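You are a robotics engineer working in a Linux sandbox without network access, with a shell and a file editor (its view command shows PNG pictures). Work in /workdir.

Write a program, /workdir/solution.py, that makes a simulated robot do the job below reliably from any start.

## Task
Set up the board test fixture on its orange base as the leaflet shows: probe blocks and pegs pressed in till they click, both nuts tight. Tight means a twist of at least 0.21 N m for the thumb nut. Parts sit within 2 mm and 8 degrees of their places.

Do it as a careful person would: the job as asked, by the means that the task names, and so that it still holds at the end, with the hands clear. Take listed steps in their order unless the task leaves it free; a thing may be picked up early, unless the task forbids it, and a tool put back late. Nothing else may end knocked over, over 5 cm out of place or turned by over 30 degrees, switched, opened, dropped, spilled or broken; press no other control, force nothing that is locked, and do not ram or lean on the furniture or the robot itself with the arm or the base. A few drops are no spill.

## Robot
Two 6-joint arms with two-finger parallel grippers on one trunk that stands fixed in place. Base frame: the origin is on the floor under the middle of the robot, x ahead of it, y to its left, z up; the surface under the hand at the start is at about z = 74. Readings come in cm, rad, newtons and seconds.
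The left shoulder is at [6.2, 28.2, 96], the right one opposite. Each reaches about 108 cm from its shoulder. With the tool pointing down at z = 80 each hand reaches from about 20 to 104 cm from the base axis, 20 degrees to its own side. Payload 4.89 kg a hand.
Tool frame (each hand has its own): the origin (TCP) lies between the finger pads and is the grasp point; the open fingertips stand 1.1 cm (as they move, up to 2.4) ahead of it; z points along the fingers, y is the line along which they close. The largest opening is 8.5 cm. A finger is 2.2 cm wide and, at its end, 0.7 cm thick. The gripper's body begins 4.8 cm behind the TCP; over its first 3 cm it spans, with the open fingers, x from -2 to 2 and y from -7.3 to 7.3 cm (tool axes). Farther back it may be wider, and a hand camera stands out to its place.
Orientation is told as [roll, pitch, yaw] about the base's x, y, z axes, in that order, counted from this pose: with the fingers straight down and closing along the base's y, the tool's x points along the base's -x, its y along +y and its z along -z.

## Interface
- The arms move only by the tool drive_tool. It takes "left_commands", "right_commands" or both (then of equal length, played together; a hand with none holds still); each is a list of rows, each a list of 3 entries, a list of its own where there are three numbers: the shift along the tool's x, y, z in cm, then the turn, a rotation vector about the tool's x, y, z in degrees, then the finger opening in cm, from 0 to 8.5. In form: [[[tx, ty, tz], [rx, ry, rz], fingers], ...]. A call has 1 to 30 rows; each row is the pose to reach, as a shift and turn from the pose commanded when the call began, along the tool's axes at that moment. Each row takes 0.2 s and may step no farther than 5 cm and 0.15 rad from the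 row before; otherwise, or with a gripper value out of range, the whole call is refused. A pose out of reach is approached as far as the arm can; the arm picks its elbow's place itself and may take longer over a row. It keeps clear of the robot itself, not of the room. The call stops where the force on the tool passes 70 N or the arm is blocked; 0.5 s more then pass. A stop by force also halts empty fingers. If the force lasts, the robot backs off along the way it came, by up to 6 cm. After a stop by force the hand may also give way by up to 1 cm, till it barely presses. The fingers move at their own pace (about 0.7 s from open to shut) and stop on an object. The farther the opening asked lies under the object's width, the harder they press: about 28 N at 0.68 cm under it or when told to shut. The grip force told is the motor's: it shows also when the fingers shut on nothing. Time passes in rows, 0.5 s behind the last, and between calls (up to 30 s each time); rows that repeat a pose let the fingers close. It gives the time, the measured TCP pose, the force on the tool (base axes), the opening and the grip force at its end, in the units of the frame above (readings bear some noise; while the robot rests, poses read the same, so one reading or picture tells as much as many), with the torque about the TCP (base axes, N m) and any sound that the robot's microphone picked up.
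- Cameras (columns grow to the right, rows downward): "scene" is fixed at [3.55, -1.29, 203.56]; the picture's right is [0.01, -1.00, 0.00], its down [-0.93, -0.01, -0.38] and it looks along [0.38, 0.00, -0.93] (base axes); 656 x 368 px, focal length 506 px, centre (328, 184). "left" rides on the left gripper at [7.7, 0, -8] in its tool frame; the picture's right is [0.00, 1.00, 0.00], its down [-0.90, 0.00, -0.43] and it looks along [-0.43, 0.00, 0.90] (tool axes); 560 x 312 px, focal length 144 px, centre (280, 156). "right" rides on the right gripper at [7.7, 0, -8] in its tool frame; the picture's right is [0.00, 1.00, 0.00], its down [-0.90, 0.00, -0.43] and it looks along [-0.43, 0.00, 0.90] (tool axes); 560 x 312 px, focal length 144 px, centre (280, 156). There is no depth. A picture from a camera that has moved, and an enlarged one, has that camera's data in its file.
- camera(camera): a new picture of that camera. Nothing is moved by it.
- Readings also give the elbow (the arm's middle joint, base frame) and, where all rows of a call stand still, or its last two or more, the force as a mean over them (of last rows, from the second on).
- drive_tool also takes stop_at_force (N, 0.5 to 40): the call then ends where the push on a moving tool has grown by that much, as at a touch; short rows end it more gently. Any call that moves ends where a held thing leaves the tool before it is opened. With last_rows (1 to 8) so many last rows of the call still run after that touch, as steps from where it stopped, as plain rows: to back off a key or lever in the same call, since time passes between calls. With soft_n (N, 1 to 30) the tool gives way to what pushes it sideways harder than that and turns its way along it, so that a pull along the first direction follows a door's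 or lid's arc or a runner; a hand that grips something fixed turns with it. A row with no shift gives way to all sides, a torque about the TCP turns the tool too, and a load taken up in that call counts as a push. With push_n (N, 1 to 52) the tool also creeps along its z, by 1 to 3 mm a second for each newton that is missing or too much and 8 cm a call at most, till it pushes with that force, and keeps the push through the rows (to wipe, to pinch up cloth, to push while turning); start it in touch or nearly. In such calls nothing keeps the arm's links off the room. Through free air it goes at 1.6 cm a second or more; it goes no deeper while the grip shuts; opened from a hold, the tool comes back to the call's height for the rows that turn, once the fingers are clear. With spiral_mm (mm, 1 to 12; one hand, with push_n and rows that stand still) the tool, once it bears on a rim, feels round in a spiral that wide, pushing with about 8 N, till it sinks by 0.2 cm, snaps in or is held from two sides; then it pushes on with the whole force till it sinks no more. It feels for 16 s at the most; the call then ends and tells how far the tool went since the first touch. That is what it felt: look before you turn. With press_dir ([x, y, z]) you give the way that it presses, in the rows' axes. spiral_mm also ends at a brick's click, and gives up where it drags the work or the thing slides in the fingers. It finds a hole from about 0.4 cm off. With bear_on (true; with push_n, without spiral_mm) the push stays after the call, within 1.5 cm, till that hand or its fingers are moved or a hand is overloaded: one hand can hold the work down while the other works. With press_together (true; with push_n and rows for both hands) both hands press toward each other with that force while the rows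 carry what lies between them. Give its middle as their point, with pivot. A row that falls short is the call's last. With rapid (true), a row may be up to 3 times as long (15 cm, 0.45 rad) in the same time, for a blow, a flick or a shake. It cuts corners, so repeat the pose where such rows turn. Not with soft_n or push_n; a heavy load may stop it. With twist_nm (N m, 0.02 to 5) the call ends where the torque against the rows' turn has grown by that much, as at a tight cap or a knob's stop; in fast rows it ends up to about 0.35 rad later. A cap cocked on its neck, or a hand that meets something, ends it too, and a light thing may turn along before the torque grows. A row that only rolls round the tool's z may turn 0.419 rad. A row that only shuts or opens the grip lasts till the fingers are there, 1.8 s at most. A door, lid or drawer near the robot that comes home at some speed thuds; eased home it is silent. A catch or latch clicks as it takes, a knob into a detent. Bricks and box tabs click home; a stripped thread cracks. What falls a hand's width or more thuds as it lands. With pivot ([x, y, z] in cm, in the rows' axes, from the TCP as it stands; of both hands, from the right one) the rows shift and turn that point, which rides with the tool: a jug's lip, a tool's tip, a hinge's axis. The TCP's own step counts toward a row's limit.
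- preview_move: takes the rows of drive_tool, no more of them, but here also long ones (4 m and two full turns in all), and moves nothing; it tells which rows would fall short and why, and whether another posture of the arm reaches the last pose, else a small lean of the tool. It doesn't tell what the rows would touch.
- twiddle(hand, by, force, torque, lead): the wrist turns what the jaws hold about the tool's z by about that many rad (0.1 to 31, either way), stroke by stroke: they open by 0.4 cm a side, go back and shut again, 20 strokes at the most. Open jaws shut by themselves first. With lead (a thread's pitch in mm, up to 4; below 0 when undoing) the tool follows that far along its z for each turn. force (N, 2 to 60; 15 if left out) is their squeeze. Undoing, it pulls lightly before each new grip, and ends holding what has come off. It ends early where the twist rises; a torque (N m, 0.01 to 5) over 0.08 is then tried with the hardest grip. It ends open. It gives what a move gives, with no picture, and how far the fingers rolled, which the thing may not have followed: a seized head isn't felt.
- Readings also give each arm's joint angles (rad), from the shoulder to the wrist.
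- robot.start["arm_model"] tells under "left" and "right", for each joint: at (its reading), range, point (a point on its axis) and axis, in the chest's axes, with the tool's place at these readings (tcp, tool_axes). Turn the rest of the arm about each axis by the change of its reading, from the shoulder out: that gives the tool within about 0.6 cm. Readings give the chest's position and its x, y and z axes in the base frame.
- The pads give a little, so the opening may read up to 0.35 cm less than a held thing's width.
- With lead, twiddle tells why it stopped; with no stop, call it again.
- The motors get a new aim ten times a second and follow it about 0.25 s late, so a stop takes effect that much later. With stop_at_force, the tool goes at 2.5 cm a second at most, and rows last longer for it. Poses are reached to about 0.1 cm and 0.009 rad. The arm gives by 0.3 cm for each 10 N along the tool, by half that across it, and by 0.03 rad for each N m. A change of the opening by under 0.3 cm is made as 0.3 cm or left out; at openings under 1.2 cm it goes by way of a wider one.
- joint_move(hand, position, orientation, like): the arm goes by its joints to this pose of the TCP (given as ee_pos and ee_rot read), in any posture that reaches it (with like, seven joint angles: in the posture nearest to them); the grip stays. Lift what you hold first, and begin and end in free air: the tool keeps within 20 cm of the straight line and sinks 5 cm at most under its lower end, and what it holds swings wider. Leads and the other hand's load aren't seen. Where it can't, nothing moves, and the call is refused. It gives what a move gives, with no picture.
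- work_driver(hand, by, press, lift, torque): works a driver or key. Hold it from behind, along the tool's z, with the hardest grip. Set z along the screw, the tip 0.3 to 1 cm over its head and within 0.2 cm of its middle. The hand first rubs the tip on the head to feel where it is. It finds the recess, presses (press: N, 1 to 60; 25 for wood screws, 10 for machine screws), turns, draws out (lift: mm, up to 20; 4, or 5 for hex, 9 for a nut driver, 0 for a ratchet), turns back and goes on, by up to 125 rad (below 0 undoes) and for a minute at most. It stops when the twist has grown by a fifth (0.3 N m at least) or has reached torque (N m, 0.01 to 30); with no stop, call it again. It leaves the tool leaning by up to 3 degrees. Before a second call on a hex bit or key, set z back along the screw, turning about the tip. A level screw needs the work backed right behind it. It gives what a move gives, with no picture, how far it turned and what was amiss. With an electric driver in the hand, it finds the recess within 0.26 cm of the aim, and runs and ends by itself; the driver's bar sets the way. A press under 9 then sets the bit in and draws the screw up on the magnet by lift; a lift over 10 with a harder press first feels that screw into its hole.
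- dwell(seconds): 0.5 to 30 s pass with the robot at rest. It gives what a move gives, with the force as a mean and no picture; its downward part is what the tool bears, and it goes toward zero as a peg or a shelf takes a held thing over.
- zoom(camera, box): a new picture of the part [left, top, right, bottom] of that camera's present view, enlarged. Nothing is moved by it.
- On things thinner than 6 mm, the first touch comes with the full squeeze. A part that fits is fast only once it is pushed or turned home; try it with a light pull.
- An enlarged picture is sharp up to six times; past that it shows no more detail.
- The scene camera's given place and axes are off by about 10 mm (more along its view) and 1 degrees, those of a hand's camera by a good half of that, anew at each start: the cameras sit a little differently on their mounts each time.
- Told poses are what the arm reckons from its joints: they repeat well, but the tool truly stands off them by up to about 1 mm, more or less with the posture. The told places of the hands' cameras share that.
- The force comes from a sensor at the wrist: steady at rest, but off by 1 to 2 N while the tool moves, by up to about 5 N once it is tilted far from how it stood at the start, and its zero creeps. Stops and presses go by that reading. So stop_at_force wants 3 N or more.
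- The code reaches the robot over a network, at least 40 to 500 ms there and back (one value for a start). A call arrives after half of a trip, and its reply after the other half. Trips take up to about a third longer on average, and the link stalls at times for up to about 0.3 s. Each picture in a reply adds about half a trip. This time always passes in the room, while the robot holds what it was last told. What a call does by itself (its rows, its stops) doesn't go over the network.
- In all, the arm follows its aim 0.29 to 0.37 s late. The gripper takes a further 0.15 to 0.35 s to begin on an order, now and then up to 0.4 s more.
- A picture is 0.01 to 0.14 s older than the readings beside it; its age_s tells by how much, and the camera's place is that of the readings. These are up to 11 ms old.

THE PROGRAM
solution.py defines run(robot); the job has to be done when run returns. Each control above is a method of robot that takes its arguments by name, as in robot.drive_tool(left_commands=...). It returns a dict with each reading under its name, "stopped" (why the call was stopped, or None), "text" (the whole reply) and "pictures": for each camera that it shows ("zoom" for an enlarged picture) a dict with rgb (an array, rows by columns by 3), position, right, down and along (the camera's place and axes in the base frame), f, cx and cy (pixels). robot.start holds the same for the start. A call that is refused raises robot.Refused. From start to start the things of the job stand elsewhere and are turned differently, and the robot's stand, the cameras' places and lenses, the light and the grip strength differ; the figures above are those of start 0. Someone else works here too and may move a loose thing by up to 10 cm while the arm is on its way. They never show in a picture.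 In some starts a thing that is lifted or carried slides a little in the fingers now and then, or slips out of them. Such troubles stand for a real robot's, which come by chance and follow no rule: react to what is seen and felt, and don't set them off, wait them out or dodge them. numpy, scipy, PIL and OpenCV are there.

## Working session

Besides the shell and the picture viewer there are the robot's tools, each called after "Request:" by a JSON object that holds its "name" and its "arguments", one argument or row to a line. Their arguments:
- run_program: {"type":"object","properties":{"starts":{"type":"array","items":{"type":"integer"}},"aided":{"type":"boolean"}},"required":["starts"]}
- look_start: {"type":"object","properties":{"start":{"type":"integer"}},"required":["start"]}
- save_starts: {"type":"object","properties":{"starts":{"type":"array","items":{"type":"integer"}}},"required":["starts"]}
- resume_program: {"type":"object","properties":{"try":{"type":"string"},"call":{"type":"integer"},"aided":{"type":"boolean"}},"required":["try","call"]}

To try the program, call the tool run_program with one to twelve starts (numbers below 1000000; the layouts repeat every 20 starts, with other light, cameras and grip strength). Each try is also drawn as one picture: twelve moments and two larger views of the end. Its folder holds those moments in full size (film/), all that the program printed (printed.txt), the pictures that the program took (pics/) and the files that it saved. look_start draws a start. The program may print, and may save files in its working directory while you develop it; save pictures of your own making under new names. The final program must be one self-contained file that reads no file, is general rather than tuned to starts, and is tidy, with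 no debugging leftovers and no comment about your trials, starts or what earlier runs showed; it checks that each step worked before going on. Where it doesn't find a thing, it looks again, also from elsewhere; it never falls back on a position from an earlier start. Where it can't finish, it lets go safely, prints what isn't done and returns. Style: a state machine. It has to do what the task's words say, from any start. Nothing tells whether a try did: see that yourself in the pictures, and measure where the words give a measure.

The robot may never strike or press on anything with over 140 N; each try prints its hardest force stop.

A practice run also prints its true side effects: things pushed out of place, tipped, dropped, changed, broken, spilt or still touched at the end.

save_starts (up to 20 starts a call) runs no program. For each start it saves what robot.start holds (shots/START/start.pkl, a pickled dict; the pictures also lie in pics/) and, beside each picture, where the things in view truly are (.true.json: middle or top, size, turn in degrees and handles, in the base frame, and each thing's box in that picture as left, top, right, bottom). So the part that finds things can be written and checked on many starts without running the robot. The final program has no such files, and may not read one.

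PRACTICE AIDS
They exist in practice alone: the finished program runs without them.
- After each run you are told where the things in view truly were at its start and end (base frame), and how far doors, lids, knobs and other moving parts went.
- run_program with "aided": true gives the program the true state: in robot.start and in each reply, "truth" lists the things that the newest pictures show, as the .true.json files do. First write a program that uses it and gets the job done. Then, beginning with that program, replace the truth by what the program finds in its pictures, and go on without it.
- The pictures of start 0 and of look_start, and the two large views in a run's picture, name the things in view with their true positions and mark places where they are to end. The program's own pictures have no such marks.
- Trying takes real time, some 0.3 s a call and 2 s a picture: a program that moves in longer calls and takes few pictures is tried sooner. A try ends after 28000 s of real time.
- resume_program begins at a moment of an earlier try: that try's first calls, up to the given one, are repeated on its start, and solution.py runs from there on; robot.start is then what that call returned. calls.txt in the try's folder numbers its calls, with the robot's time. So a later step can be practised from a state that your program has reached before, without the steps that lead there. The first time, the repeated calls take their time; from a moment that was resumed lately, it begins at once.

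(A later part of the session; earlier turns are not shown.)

View /workdir/v/a.png

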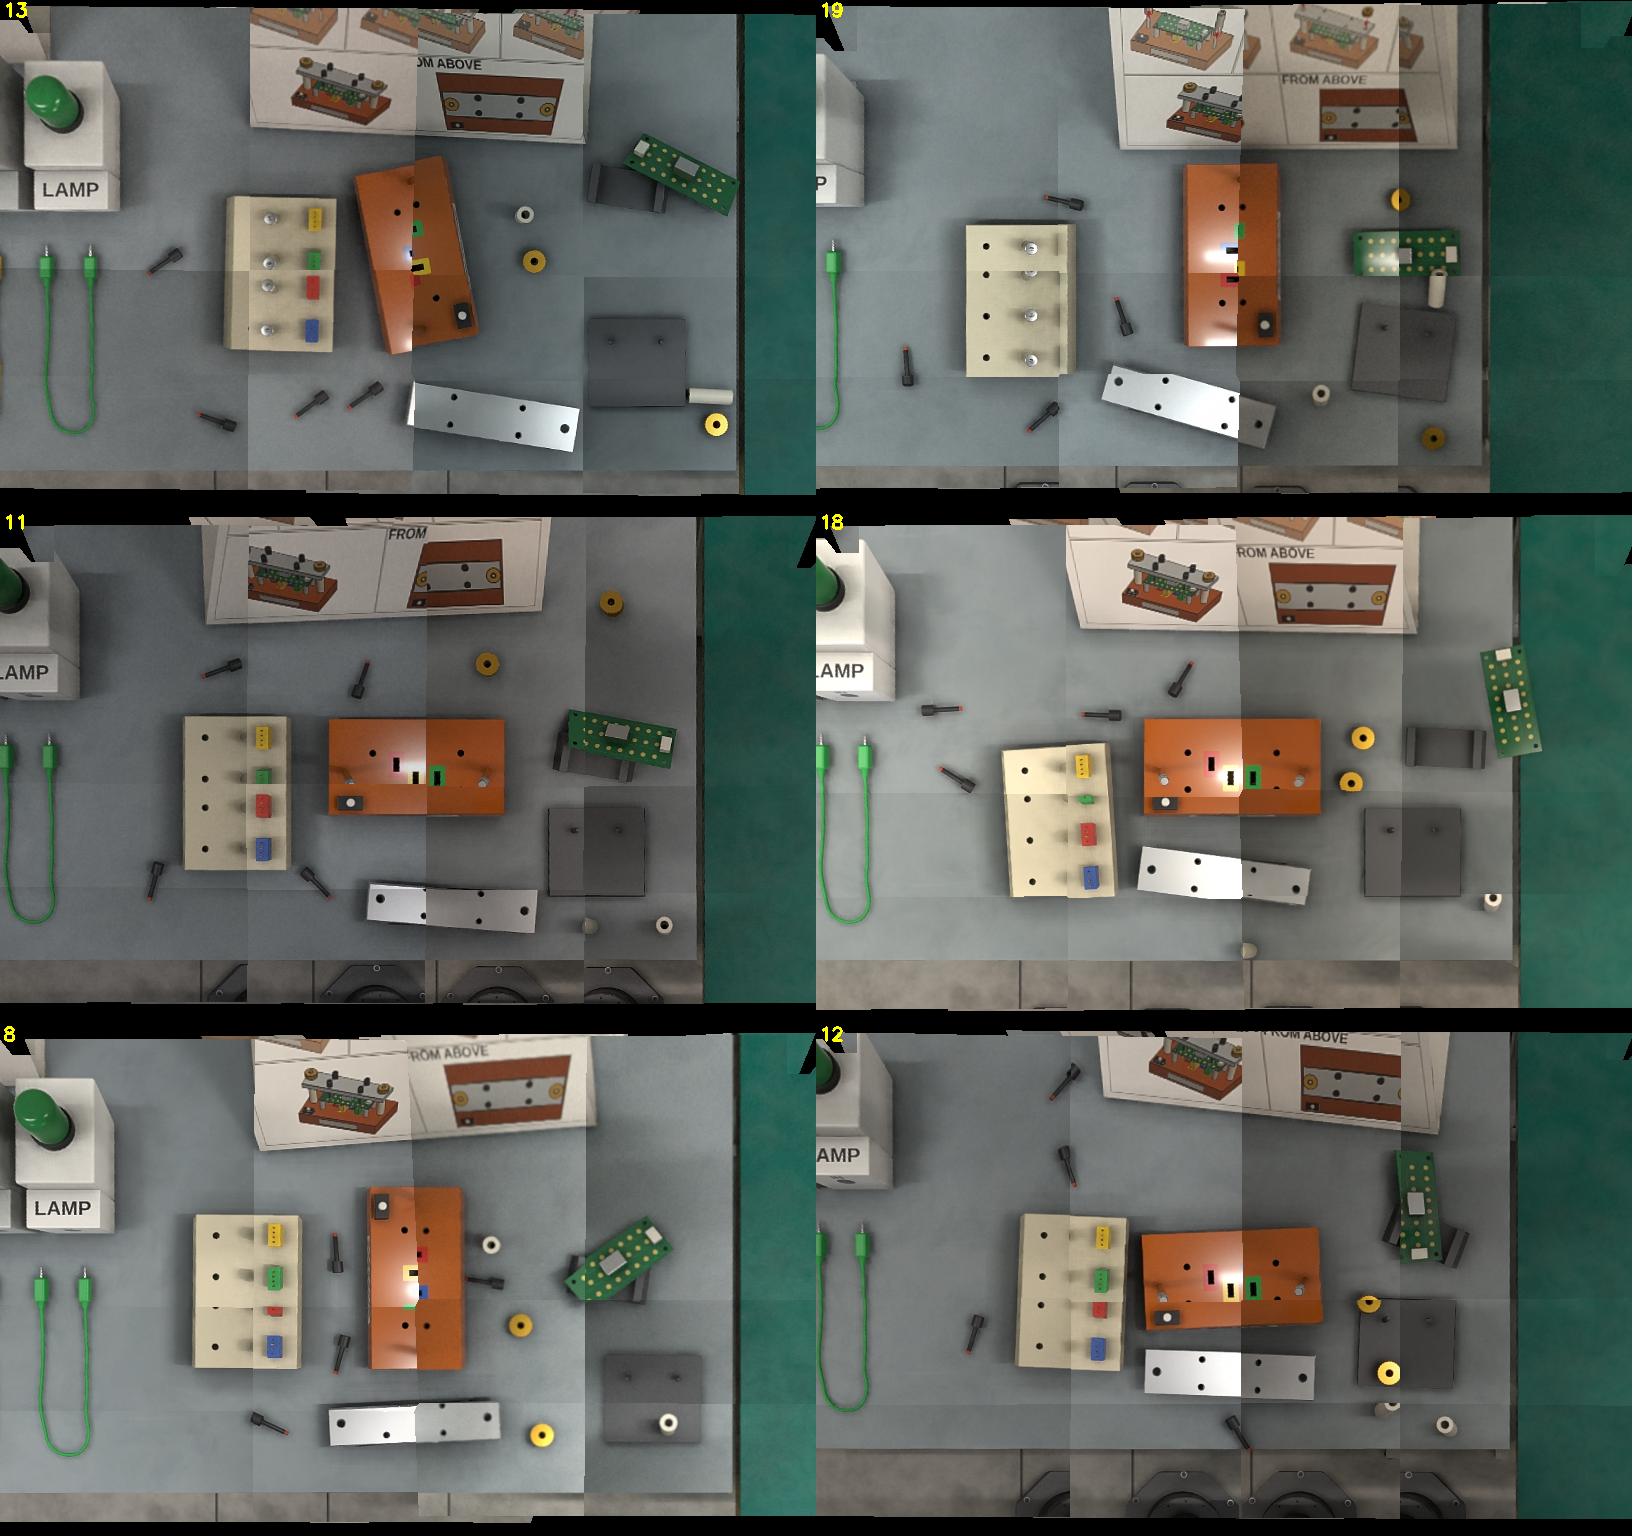

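```bash
cd /workdir && ls && cat build.py && wc -l src/*.py && cat src/00_head.py src/10_parts.py
```

```text
build.py
cal004.pkl
data
data.py
e1.py
e2.py
explib.py
lib.py
meas.py
mont.py
pics
runs
shots
show.py
solution.py
src
start0
t1.py
t10.py
t2.py
t3.py
t4.py
t5.py
t6.py
t7.py
t8.py
t9.py
v
import sys,glob
files=sorted(glob.glob('src/[0-8]*.py'))+sys.argv[1:]
open('solution.py','w').write('\n'.join(open(f).read().strip('\n')+'\n\n' for f in files).rstrip('\n')+'\n')
open('lib.py','w').write('\n'.join(open(f).read() for f in sorted(glob.glob('src/[0-8]*.py'))))
  167 src/00_head.py
  119 src/10_parts.py
  209 src/20_vision.py
   53 src/30_find.py
  180 src/40_arm.py
  728 total
"""Sets up the board test fixture in the order of its leaflet.

Lengths are in cm, angles in rad, and poses are 4 x 4 matrices in the robot's base frame.
A part's own z points up when the part stands as it does in the finished fixture.
"""
import itertools
import math

import cv2
import numpy as np
from scipy.optimize import least_squares
from scipy.spatial.transform import Rotation

# ---------------------------------------------------------------- geometry

UP = np.array([0.0, 0.0, 1.0])
FINGERS_DOWN = np.diag([-1.0, 1.0, -1.0])
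PI = math.pi
rad = math.radians
norm = np.linalg.norm


def unit(v):
    v = np.asarray(v, float)
    return v / np.maximum(norm(v, axis=-1, keepdims=True), 1e-12)


def wrap(angle):
    return (angle + PI) % (2 * PI) - PI


def turn(vector):
    return cv2.Rodrigues(np.asarray(vector, float))[0]


def turn_vector(R):
    return Rotation.from_matrix(R).as_rotvec()


def turn_z(angle):
    c, s = math.cos(angle), math.sin(angle)
    return np.array([[c, -s, 0.0], [s, c, 0.0], [0.0, 0.0, 1.0]])


def turn_onto(a, b):
    """The shortest turn that takes direction a to direction b."""
    a, b = unit(a), unit(b)
    axis = np.cross(a, b)
    return turn(unit(axis) * math.atan2(norm(axis), a @ b))


def angle_between(a, b):
    return math.acos(float(np.clip(unit(a) @ unit(b), -1, 1)))


def pose(p=(0, 0, 0), R=None):
    T = np.eye(4)
    T[:3, 3] = p
    if R is not None:
        T[:3, :3] = R
    return T


def flat(x, y, z, yaw=0.0):
    return pose((x, y, z), turn_z(yaw))


def inverse(T):
    R = T[:3, :3].T
    return pose(-R @ T[:3, 3], R)


def carry(T, points):
    return np.asarray(points, float) @ T[:3, :3].T + T[:3, 3]


def shifted(T, shift):
    return pose(T[:3, 3] + shift, T[:3, :3])


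def yaw_of(T):
    return math.atan2(T[1, 0], T[0, 0])


def tilt_of(T):
    return angle_between(T[:3, 2], UP)


def heading(angle):
    return np.array([math.cos(angle), math.sin(angle), 0.0])


def gap(A, B):
    return float(norm(A[:3, 3] - B[:3, 3]))


def hand_turn(yaw, lean=(0.0, 0.0)):
    """Tool axes for fingers down, turned by yaw and then leant about a level rotation vector."""
    return turn((lean[0], lean[1], 0.0)) @ turn_z(yaw) @ FINGERS_DOWN


def yaw_and_lean(R):
    lean = turn_onto(-UP, R[:, 2])
    return yaw_of(lean.T @ R @ FINGERS_DOWN), turn_vector(lean)[:2]


class Solid:
    """A box, or a cylinder along its z, given by its middle and half sizes."""

    def __init__(self, T, half, is_round=False):
        self.T, self.half, self.is_round = T, np.array(half, float), is_round
        self.reach = float(norm(self.half))

    def moved(self, T):
        return Solid(T @ self.T, self.half, self.is_round)

    def distance(self, points):
        q = (points - self.T[:3, 3]) @ self.T[:3, :3]
        if self.is_round:
            d = np.stack([np.hypot(q[..., 0], q[..., 1]) - self.half[0], np.abs(q[..., 2]) - self.half[2]], -1)
        else:
            d = np.abs(q) - self.half
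        return norm(np.maximum(d, 0), axis=-1) + np.minimum(d.max(-1), 0)

    def hides(self, points, eye, shrink=0.03):
        """Which points lie behind this solid as seen from the eye."""
        R, half = self.T[:3, :3], self.half - shrink
        o = (eye - self.T[:3, 3]) @ R
        d = (points - eye) @ R
        d = np.where(np.abs(d) < 1e-9, 1e-9, d)
        a, b = (-half - o) / d, (half - o) / d
        enter, leave = np.minimum(a, b).max(1), np.maximum(a, b).min(1)
        if self.is_round:
            aa, bb = (d[:, :2] ** 2).sum(1), d[:, :2] @ o[:2]
            root = bb ** 2 - aa * (o[:2] @ o[:2] - half[0] ** 2)
            span = np.sqrt(np.maximum(root, 0))
            enter, leave = np.maximum(enter, (-bb - span) / aa), np.minimum(leave, (-bb + span) / aa)
        return (enter < leave) & (enter < 1) & (leave > 0)


def box(x, y, half_x, half_y, z0, z1):
    return Solid(pose((x, y, (z0 + z1) / 2)), (half_x, half_y, (z1 - z0) / 2))


def rod(x, y, radius, z0, z1):
    return Solid(pose((x, y, (z0 + z1) / 2)), (radius, radius, (z1 - z0) / 2), True)


def moved(solids, T):
    return [s.moved(T) for s in solids]


def clearance(balls, solids, limit=5.0):
    """The least distance from balls (rows of x, y, z, radius) to solids, at most the limit."""
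    centres, radii = balls[:, :3], balls[:, 3]
    low, high = (centres - radii[:, None]).min(0), (centres + radii[:, None]).max(0)
    least = limit
    for solid in solids:
        middle = solid.T[:3, 3]
        if norm(middle - np.clip(middle, low, high)) - solid.reach < least:
            least = min(least, float((solid.distance(centres) - radii).min()))
    return least


def carry_balls(T, balls):
    return np.c_[carry(T, balls[:, :3]), balls[:, 3]]


# ---------------------------------------------------------------- the parts' shapes

def ring(x, y, radius, z, count=20):
    a = np.arange(count) * 2 * PI / count
    return np.c_[x + radius * np.cos(a), y + radius * np.sin(a), 0 * a + z, -np.sin(a), np.cos(a), 0 * a]


def line(a, b, step=0.3):
    a, b = np.array(a, float), np.array(b, float)
    count = max(3, round(norm(b - a) / step))
    s = (np.arange(count)[:, None] + 1) / (count + 1)
    return np.c_[a + s * (b - a), np.tile(unit(b - a), (count, 1))]


def frame(x, y, half_x, half_y, z, step=0.3):
    corners = [(x + i * half_x, y + j * half_y, z) for i, j in ((1, 1), (-1, 1), (-1, -1), (1, -1))]
    return np.vstack([line(corners[k - 1], corners[k], step) for k in range(4)])


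class Shape:
    """Solids for clearance and hiding; edges (point and tangent) and round flanks for fitting."""

    def __init__(self, solids, edges, flanks=(), is_round=False):
        self.solids, self.edges, self.flanks, self.is_round = solids, np.vstack(edges), flanks, is_round

    def outline(self, eye):
        """The edges that show to an eye given in the shape's own frame."""
        edges = [self.edges]
        away, bearing = math.hypot(eye[0], eye[1]), math.atan2(eye[1], eye[0])
        for radius, z0, z1 in self.flanks:
            if away > 2 * radius:
                for side in (-1, 1):
                    x, y, _ = radius * heading(bearing + side * math.acos(radius / away))
                    edges.append(line((x, y, z0), (x, y, z1), 0.2)[:, :] * [1, 1, 1, side, side, side])
        edges = np.vstack(edges)
        for solid in self.solids:
            edges = edges[~solid.hides(edges[:, :3], eye)]
        return edges


def corners(x, y):
    return [(i * x, j * y) for i in (-1, 1) for j in (-1, 1)]


TABLE_Z = 74.0
BASE_HEIGHT, TRAY_HEIGHT, PLATE_HEIGHT, BRIDGE_REST = 3.2, 3.9, 0.8, 2.8
SLOTS = {"red": (-3.3, 0.8), "yellow": (-1.1, -0.8), "blue": (1.1, 0.8), "green": (3.3, -0.8)}
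POST_HOLES = corners(6.0, 2.1)
STUDS = [(-9.2, 0.0), (9.2, 0.0)]
PEG_HOLES = corners(4.0, 1.6)
PADS = [((i - 3.5) * 1.36, j * 1.68) for i in range(8) for j in (-1, 0, 1) if j or abs(i - 3.5) > 1]
TRAY_ROWS = [(i - 1.5) * 4.6 for i in range(4)]
TRAY_PITCH = 4.5
STUD_TOP, POST_HEIGHT, SLEEVE_LENGTH, BRIDGE_THICK, BOARD_THICK, NUT_THICK = 8.0, 2.4, 5.2, 1.0, 0.2, 1.4

# Origins: the middle of the top face for the base, tray, plate, board, bridge, sleeve, nut and peg;
# the middle of the shoulder that they stand on for the block and post.
BASE = Shape([box(0, 0, 11, 6, -BASE_HEIGHT, 0), box(-8.6, -4.8, 1.5, 0.9, 0, 1.8)]
             + [rod(x, y, 0.4, 0, STUD_TOP) for x, y in STUDS],
             [frame(0, 0, 11, 6, 0, 0.8)] + [frame(x, y, 0.9, 1.5, 0, 0.45) for x, y in SLOTS.values()]
             + [ring(x, y, 0.39, 0, 10) for x, y in POST_HOLES])
TRAY = Shape([box(0, 0, 9.25, 6.75, -TRAY_HEIGHT, 0)],
             [frame(0, 0, 9.25, 6.75, 0, 0.6)] + [ring(x, TRAY_PITCH, 0.36, 0, 10) for x in TRAY_ROWS])
PLATE = Shape([box(0, 0, 5.5, 6, -PLATE_HEIGHT, 0)] + [rod(2.6, y, 0.3, 0, 1.8) for y in (-3, 3)],
              [frame(0, 0, 5.5, 6, 0, 0.6)])
BLOCK = Shape([box(0, 0, 0.65, 1.2, 0, 1.8), box(0, 0, 0.3, 0.7, -0.9, 0), box(0, 0, 0.1, 0.9, 1.8, 2.4)],
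              [frame(0, 0, 0.64, 1.19, 1.8, 0.15)]
              + [line((x, y, 0), (x, y, 1.8), 0.25) for x, y in corners(0.64, 1.19)])
POST = Shape([rod(0, 0, 0.65, 0, POST_HEIGHT), rod(0, 0, 0.3, -1.1, 0), rod(0, 0, 0.2, POST_HEIGHT, 3.3)],
             [ring(0, 0, 0.63, POST_HEIGHT, 32)], [(0.65, 0, POST_HEIGHT)], True)
BOARD = Shape([box(0, 0, 6.8, 2.8, -BOARD_THICK, 0), box(0, 0, 1.3, 0.9, 0, 1.3), box(5.9, 0, 0.6, 0.9, 0, 0.7)],
              [frame(0, 0, 6.8, 2.8, 0, 0.6)] + [ring(x, y, 0.28, 0, 8) for x, y in PADS]
              + [ring(x, y, 0.26, 0, 8) for x, y in POST_HOLES])
SLEEVE = Shape([rod(0, 0, 0.9, -SLEEVE_LENGTH, 0)],
               [ring(0, 0, 0.9, z, 28) for z in (0, -SLEEVE_LENGTH)]
               + [ring(0, 0, 0.44, z, 16) for z in (0, -SLEEVE_LENGTH)], [(0.9, -SLEEVE_LENGTH, 0)], True)
BRIDGE = Shape([box(0, 0, 10.6, 2.6, -BRIDGE_THICK, 0)],
               [frame(0, 0, 10.6, 2.58, 0, 0.6)] + [ring(x, y, 0.47, 0, 16) for x, y in STUDS]
               + [ring(x, y, 0.34, 0, 12) for x, y in PEG_HOLES])
NUT = Shape([rod(0, 0, 1.4, -NUT_THICK, 0)], [ring(0, 0, 1.39, 0, 40), ring(0, 0, 0.45, 0, 20)],
            [(1.39, -NUT_THICK, 0)], True)
PEG = Shape([rod(0, 0, 0.7, -1.4, 0), rod(0, 0, 0.28, -5.0, -1.4)],
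            [ring(0, 0, 0.68, 0, 20), ring(0, 0, 0.68, -1.4, 20), ring(0, 0, 0.26, -5.0, 12),
             ring(0, 0, 0.27, -4.65, 12)], [(0.7, -1.4, 0), (0.28, -4.6, -1.4)], True)


def fingertip(width):
    """How far the fingertips stand ahead of the TCP at this opening."""
    return math.sqrt(32.66 - (width / 2 - 0.55) ** 2) - 3.29


def hand_solids(width):
    """The fingers and palm in the tool frame, for telling what they hide."""
    tip, y = fingertip(width), width / 2
    solids = [box(0, 0, 2.2, 7.4, -12, -4.7)]
    for side in (-1, 1):
        solids += [box(0, side * (y + 0.35), 1.2, 0.42, tip - 3.8, tip + 0.08),
                   box(0, side * (y + 1.0), 1.2, 0.45, tip - 3.8, tip - 0.55),
                   box(0, side * (y + 2.0), 2.0, 2.1, -5.0, tip - 3.5)]
    return solids


def hand_balls(width):
    """The whole hand with its camera as balls in the tool frame, for clearance."""
    tip, y = fingertip(width), width / 2
    half = [(x, y + dy, tip, 0.0) for x in (-1.1, -0.55, 0, 0.55, 1.1) for dy in (0, 0.65)]
    half += [(x, y + 0.33, tip - dz, 0.35) for x in (-0.8, 0, 0.8) for dz in (0.35, 0.9, 1.5, 2.1, 2.8, 3.5)]
    half += [(x, y + 0.95, tip - dz, 0.42) for x in (-0.7, 0, 0.7) for dz in (1.1, 1.7, 2.3, 2.9, 3.5)]
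    for s in np.linspace(0, 1, 5):
        half += [(x, (y + 2.1) * (1 - s) + 5.9 * s, (tip - 5.0) * (1 - s) + (tip - 9.6) * s, 1.05)
                 for x in (-0.6, 0.6)]
        half += [(x, (y + 0.75) * (1 - s) + 1.4 * s, (tip - 4.5) * (1 - s) - 7.5 * s, 0.85) for x in (-1.2, 0, 1.2)]
    half += [(0, 1.2, -6.9, 2.2), (0, 3.0, -9.0, 2.0), (-4.0, 0.7, -9.2, 1.8), (-4.0, 0.7, -11.0, 1.8)]
    half += [(x, 0.7, z, 1.15) for x, z in ((8.3, -9.1), (7.4, -9.7), (8.9, -10.5), (7.9, -11.0))]
    half = np.array(half)
    body = [(0, 0, z, 4.0) for z in (-11.5, -14.5, -17.5, -21.0)] + [(5.5, 0, -11.0, 1.2)]
    return np.vstack([half, half * [1, -1, 1, 1], body])
```

```bash
cd /workdir && cat src/20_vision.py src/30_find.py
```

```text
# ---------------------------------------------------------------- pictures and fitting

def sample(image, uv):
    """Bilinear values of an image at pixel places of any array shape."""
    flat_uv = np.clip(uv.reshape(-1, 2) - 0.5, -9999, 9999).astype(np.float32)
    count = len(flat_uv)
    grid = np.zeros((count // 1024 + 1, 1024, 2), np.float32)
    grid.reshape(-1, 2)[:count] = flat_uv
    values = cv2.remap(image, grid, None, cv2.INTER_LINEAR, borderMode=cv2.BORDER_CONSTANT)
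    return values.reshape((-1,) + image.shape[2:])[:count].reshape(uv.shape[:-1] + image.shape[2:])


class Lens:
    """What is learnt about one camera: how it truly sits on its mount, and its colour cast."""

    def __init__(self):
        self.offset = np.eye(4)
        self.gains = np.ones(3, np.float32)


class View:
    """One picture with its camera's place; screens are the fingers that stand in it."""

    def __init__(self, picture, lens, screens=()):
        self.rgb, self.lens, self.screens = np.asarray(picture["rgb"]), lens, list(screens)
        u, _, vt = np.linalg.svd(np.array([picture["right"], picture["down"], picture["along"]], float).T)
        self.told = pose(picture["position"], u @ vt)
        self.f, self.centre = float(picture["f"]), np.array([picture["cx"], picture["cy"]], float)
        self.size = np.array(self.rgb.shape[1::-1])
        self.tensors, self.smooth = {}, None

    @property
    def T(self):
        return self.told @ self.lens.offset

    @property
    def eye(self):
        return self.T[:3, 3]

    def image(self):
        """The picture without its colour cast, scaled so that the bench is about 1."""
        if self.smooth is None:
            self.smooth = cv2.GaussianBlur(self.rgb.astype(np.float32), (0, 0), 0.7) / 120
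        return self.smooth * self.lens.gains

    def project(self, points, T=None):
        T = self.T if T is None else T
        q = (points - T[:3, 3]) @ T[:3, :3]
        return q[..., :2] / np.maximum(q[..., 2:], 1e-3) * self.f + self.centre

    def ray(self, uv):
        uv = (np.asarray(uv, float) - self.centre) / self.f
        return np.concatenate([uv, np.ones(uv.shape[:-1] + (1,))], -1) @ self.T[:3, :3].T

    def on_level(self, uv, z):
        d = self.ray(uv)
        return self.eye + d * ((z - self.eye[2]) / d[..., 2:])

    def scale(self, point):
        """Pixels for one cm at a point."""
        T = self.T
        return self.f / max((point - T[:3, 3]) @ T[:3, 2], 1.0)

    def shows(self, points, solids=(), margin=2):
        points = np.atleast_2d(points)
        uv, eye = self.project(points), self.eye
        seen = ((uv > margin) & (uv < self.size - margin)).all(-1)
        for solid in itertools.chain(self.screens, solids):
            if seen.any():
                seen &= ~solid.hides(points, eye)
        return seen

    def colours(self, points):
        return sample(self.image(), self.project(points))

    def outline(self, shape, T, solids=()):
        """World points and tangents of the shape's edges that show in this picture."""
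        edges = shape.outline(carry(inverse(T), self.eye))
        points, tangents = carry(T, edges[:, :3]), edges[:, 3:] @ T[:3, :3].T
        seen = self.shows(points, solids, 4) if len(points) else np.zeros(0, bool)
        return points[seen], tangents[seen]

    def normals(self, points, tangents):
        uv = self.project(points)
        t = unit(self.project(points + 0.01 * tangents) - uv)
        return uv, np.stack([t[..., 1], -t[..., 0]], -1)

    def edge_strength(self, uv, n, blur):
        """From 0 to 1: how well an edge with these normals shows at these pixels."""
        blur = max(1, round(blur * 2)) / 2
        if blur not in self.tensors:
            image = cv2.GaussianBlur(np.sqrt(self.image() + 0.02), (0, 0), blur)
            gain = math.hypot(blur, 1.2) * 2.5 / 8
            gx, gy = (cv2.Sobel(image, cv2.CV_32F, k, 1 - k) * gain for k in (1, 0))
            self.tensors[blur] = np.stack([(gx * gx).mean(2), (gx * gy).mean(2), (gy * gy).mean(2)], -1)
        t = sample(self.tensors[blur], uv)
        across = t[..., 0] * n[..., 0] ** 2 + 2 * t[..., 1] * n[..., 0] * n[..., 1] + t[..., 2] * n[..., 1] ** 2
        step = np.sqrt(np.maximum(across - 2 * (t[..., 0] + t[..., 2] - across), 0))
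        return step / (step + 0.08)

    def find_edges(self, points, tangents, reach):
        """For each model point the picture's edge within reach (pixels): place, normal, weight."""
        uv, n = self.normals(points, tangents)
        s = np.arange(-reach - 1.5, reach + 1.6, 0.5)
        along = np.stack([-n[:, 1], n[:, 0]], -1)
        grid = uv[:, None] + s[None, :, None] * n[:, None]
        image = self.image()
        profile = sum(sample(image, grid + k * along[:, None]) for k in (-1.5, 0, 1.5)) / 3
        step, s = norm(profile[:, 4:] - profile[:, :-4], axis=2), s[2:-2]
        peak = (step[:, 1:-1] >= step[:, :-2]) & (step[:, 1:-1] > step[:, 2:])
        worth = np.where(peak, np.sqrt(step[:, 1:-1]) * (1 - 0.5 * (s[1:-1] / (reach + 1)) ** 2), 0)
        k, rows = worth.argmax(1) + 1, np.arange(len(uv))
        a, b, c = step[rows, k - 1], step[rows, k], step[rows, k + 1]
        offset = s[k] + 0.25 * np.clip((a - c) / np.minimum(a - 2 * b + c, -1e-6), -1, 1)
        inside = ((grid[:, [0, -1]] > 1) & (grid[:, [0, -1]] < self.size - 1)).all((1, 2))
        weight = np.clip((b - 0.04) / 0.15, 0, 1) * (worth.max(1) > 0) * inside
        return uv + offset[:, None] * n, n, weight


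def snap(view, shape, T, radius, solids=(), normal=UP):
    """The pose, slid by up to radius in the plane with this normal, where the edges show best."""
    points, tangents = view.outline(shape, T, solids)
    if len(points) < 8:
        return T
    keep = slice(None, None, len(points) // 120 + 1)
    uv, n = view.normals(points[keep], tangents[keep])
    middle = points.mean(0)
    reach = radius * view.scale(middle)
    step = max(1.0, reach / 16)
    s = np.arange(-round(reach / step), round(reach / step) + 1) * step
    shifts = np.stack(np.meshgrid(s, s), -1).reshape(-1, 2)
    score = view.edge_strength(uv + shifts[:, None], n, 0.6 * step + 0.4).mean(1)
    ray = view.ray(view.project(middle) + shifts[np.argmax(score - 0.02 * norm(shifts, axis=1) / reach)])
    return shifted(T, view.eye + ray * ((middle - view.eye) @ normal) / (ray @ normal) - middle)


ANY_WAY = (3, 3, 3, 0.5, 0.5, 0.5)
ON_LEVEL = (3, 3, 0, 0, 0, 0.5)


def fit(views, shape, T, freedom, solids=(), reaches=(0.25, 0.12, 0.06, 0.04), axes=np.eye(3)):
    """Fits a pose to the pictures' edges; gives it with the share of the edges that agree.

    Freedom tells how far the pose may be off along and about the axes; 0 fixes that way.
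    """
    freedom, total, share = np.array(freedom, float), np.zeros(6), 0.0
    free = freedom > 0
    for reach in reaches:
        found = []
        for view in views:
            points, tangents = view.outline(shape, T, solids)
            if len(points) >= 6:
                pixels = max(2.0, reach * view.scale(points.mean(0)))
                found.append((view, carry(inverse(T), points), pixels) + view.find_edges(points, tangents, pixels))
        if not found:
            return T, 0.0
        for _ in range(4):
            rows, misses, weights, agree = [], [], [], []
            for view, own, pixels, uv, n, weight in found:
                C, points = view.T, carry(T, own)
                q = (points - C[:3, 3]) @ C[:3, :3]
                miss = ((q[:, :2] / q[:, 2:] * view.f + view.centre - uv) * n).sum(1)
                g = (np.c_[n, -(n * q[:, :2]).sum(1) / q[:, 2]] * view.f / q[:, 2:]) @ C[:3, :3].T
                rows.append(np.c_[g @ axes, np.cross(points - T[:3, 3], g) @ axes])
                misses.append(miss)
                weights.append(weight / (1 + (miss / (0.3 * pixels)) ** 2) ** 2 * min(1.0, 30 / len(miss)))
                agree.append((weight > 0.1) & (np.abs(miss) < max(1.0, 0.03 * view.f / q[:, 2].mean())))
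            J, miss, w = np.vstack(rows)[:, free], np.concatenate(misses), np.concatenate(weights)
            prior = 1 / freedom[free] ** 2
            step = np.zeros(6)
            step[free] = -np.linalg.solve(J.T @ (J * w[:, None]) + np.diag(prior), J.T @ (w * miss) + prior * total[free])
            total += step
            T = pose(T[:3, 3] + axes @ step[:3], turn(axes @ step[3:]) @ T[:3, :3])
            share = float(np.concatenate(agree).mean())
    return T, share


def calibrate(views, base):
    """Finds how a hand camera sits on its mount from its views of the base; gives the base's pose or None."""
    lens = views[0].lens

    def unpack(x):
        return pose(x[:3], turn(x[3:6])), flat(*x[6:])

    def misses(x):
        offset, T = unpack(x)
        edges = [((view.project(carry(T, own), view.told @ offset) - uv) * n).sum(1) * weight
                 for view, own, uv, n, weight in found]
        return np.concatenate(edges + [x[:3], x[3:6] / 0.01])

    x = np.r_[np.zeros(6), base[:3, 3], yaw_of(base)]
    for radius, reaches in ((2.0, (0.6, 0.45, 0.3, 0.2)), (1.0, (0.3, 0.2)), (0.4, (0.2,))):
        found = []
        for view in views:
            T = snap(view, BASE, base, radius)
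            T, _ = fit([view], BASE, T, (3, 3, 2, 0.02, 0.02, 0.1), reaches=reaches)
            T, share = fit([view], BASE, T, (1, 1, 1, 0.1, 0.1, 0.1))
            points, tangents = view.outline(BASE, T)
            if share > 0.6 and len(points) > 120 and gap(T, base) < 2 * radius:
                found.append((view, carry(inverse(T), points)) + view.find_edges(points, tangents, 2.0))
        if len(found) < 2:
            return None
        best = least_squares(misses, x, loss="soft_l1", f_scale=0.5)
        x = best.x
        lens.offset, base = unpack(x)
    yaws = [yaw_and_lean(view.tool[:3, :3])[0] for view, *_ in found]
    return base if len(found) >= 4 and np.ptp(yaws) > 1.1 and np.median(np.abs(best.fun)) < 1.0 else None


# ---------------------------------------------------------------- finding the parts

HUES = {"red": (358, 12), "orange": (21, 11), "yellow": (47, 13), "green": (135, 32), "blue": (220, 25)}


def likeness(rgb, colour):
    """From 0 to 1: how much the values look like a named colour."""
    hsv = cv2.cvtColor(np.maximum(rgb, 1e-4).astype(np.float32).reshape(1, -1, 3), cv2.COLOR_RGB2HSV).reshape(rgb.shape)
    middle, spread = HUES[colour]
    off = np.abs((hsv[..., 0] - middle + 180) % 360 - 180) / spread
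    return np.clip(1.5 - off, 0, 1) * np.clip((hsv[..., 1] - 0.2) / 0.2, 0, 1) * np.clip(hsv[..., 2] / 0.15 - 1, 0, 1)


def blobs(mask, least=1):
    """Middles and areas of a mask's patches."""
    _, _, stats, middles = cv2.connectedComponentsWithStats(mask.astype(np.uint8))
    keep = stats[1:, 4] >= least
    return middles[1:][keep] + 0.5, stats[1:, 4][keep]


def colour_spots(view, colour, z, low, high):
    """Places at height z of the patches of a colour whose area lies between low and high (cm2)."""
    middles, areas = blobs(likeness(view.image(), colour) > 0.5, 3)
    spots = []
    for uv, area in zip(middles, areas):
        if view.ray(uv)[2] < -0.3:
            p, px, py = view.on_level(uv + np.array([[0, 0], [1, 0], [0, 1]]), z)
            if low < area * norm(np.cross(px - p, py - p)) < high:
                spots.append(p)
    return spots


def find_base(view, table):
    """The base's pose from its coloured slot marks, or None."""
    z = table + BASE_HEIGHT
    spots = {colour: colour_spots(view, colour, z, 1.5, 9) for colour in ("green", "blue", "yellow")}
    marks = {colour: [(x + i, y + j, 0) for i, j in corners(0.62, 1.15)] for colour, (x, y) in SLOTS.items()}
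    marks["orange"] = [(x, y, 0) for x in (-6, -3, 0, 3, 6, 9.5) for y in (-4.5, 4.5)]
    best, best_score = None, 0.6
    for one, other in itertools.combinations(spots, 2):
        own = np.subtract(SLOTS[other], SLOTS[one])
        for a, b in itertools.product(spots[one], spots[other]):
            if abs(norm(b - a) / norm(own) - 1) < 0.2:
                yaw = math.atan2(b[1] - a[1], b[0] - a[0]) - math.atan2(own[1], own[0])
                T = pose((a + b) / 2 - turn_z(yaw) @ np.r_[np.add(SLOTS[one], SLOTS[other]) / 2, 0], turn_z(yaw))
                score = np.mean([likeness(view.colours(carry(T, p)), colour).mean() for colour, p in marks.items()])
                if score > best_score:
                    best, best_score = T, score
    if best is None:
        return None
    return fit([view], BASE, best, (3, 3, 1, 0, 0, 0.5), reaches=(0.6, 0.4, 0.25, 0.15))[0]
```

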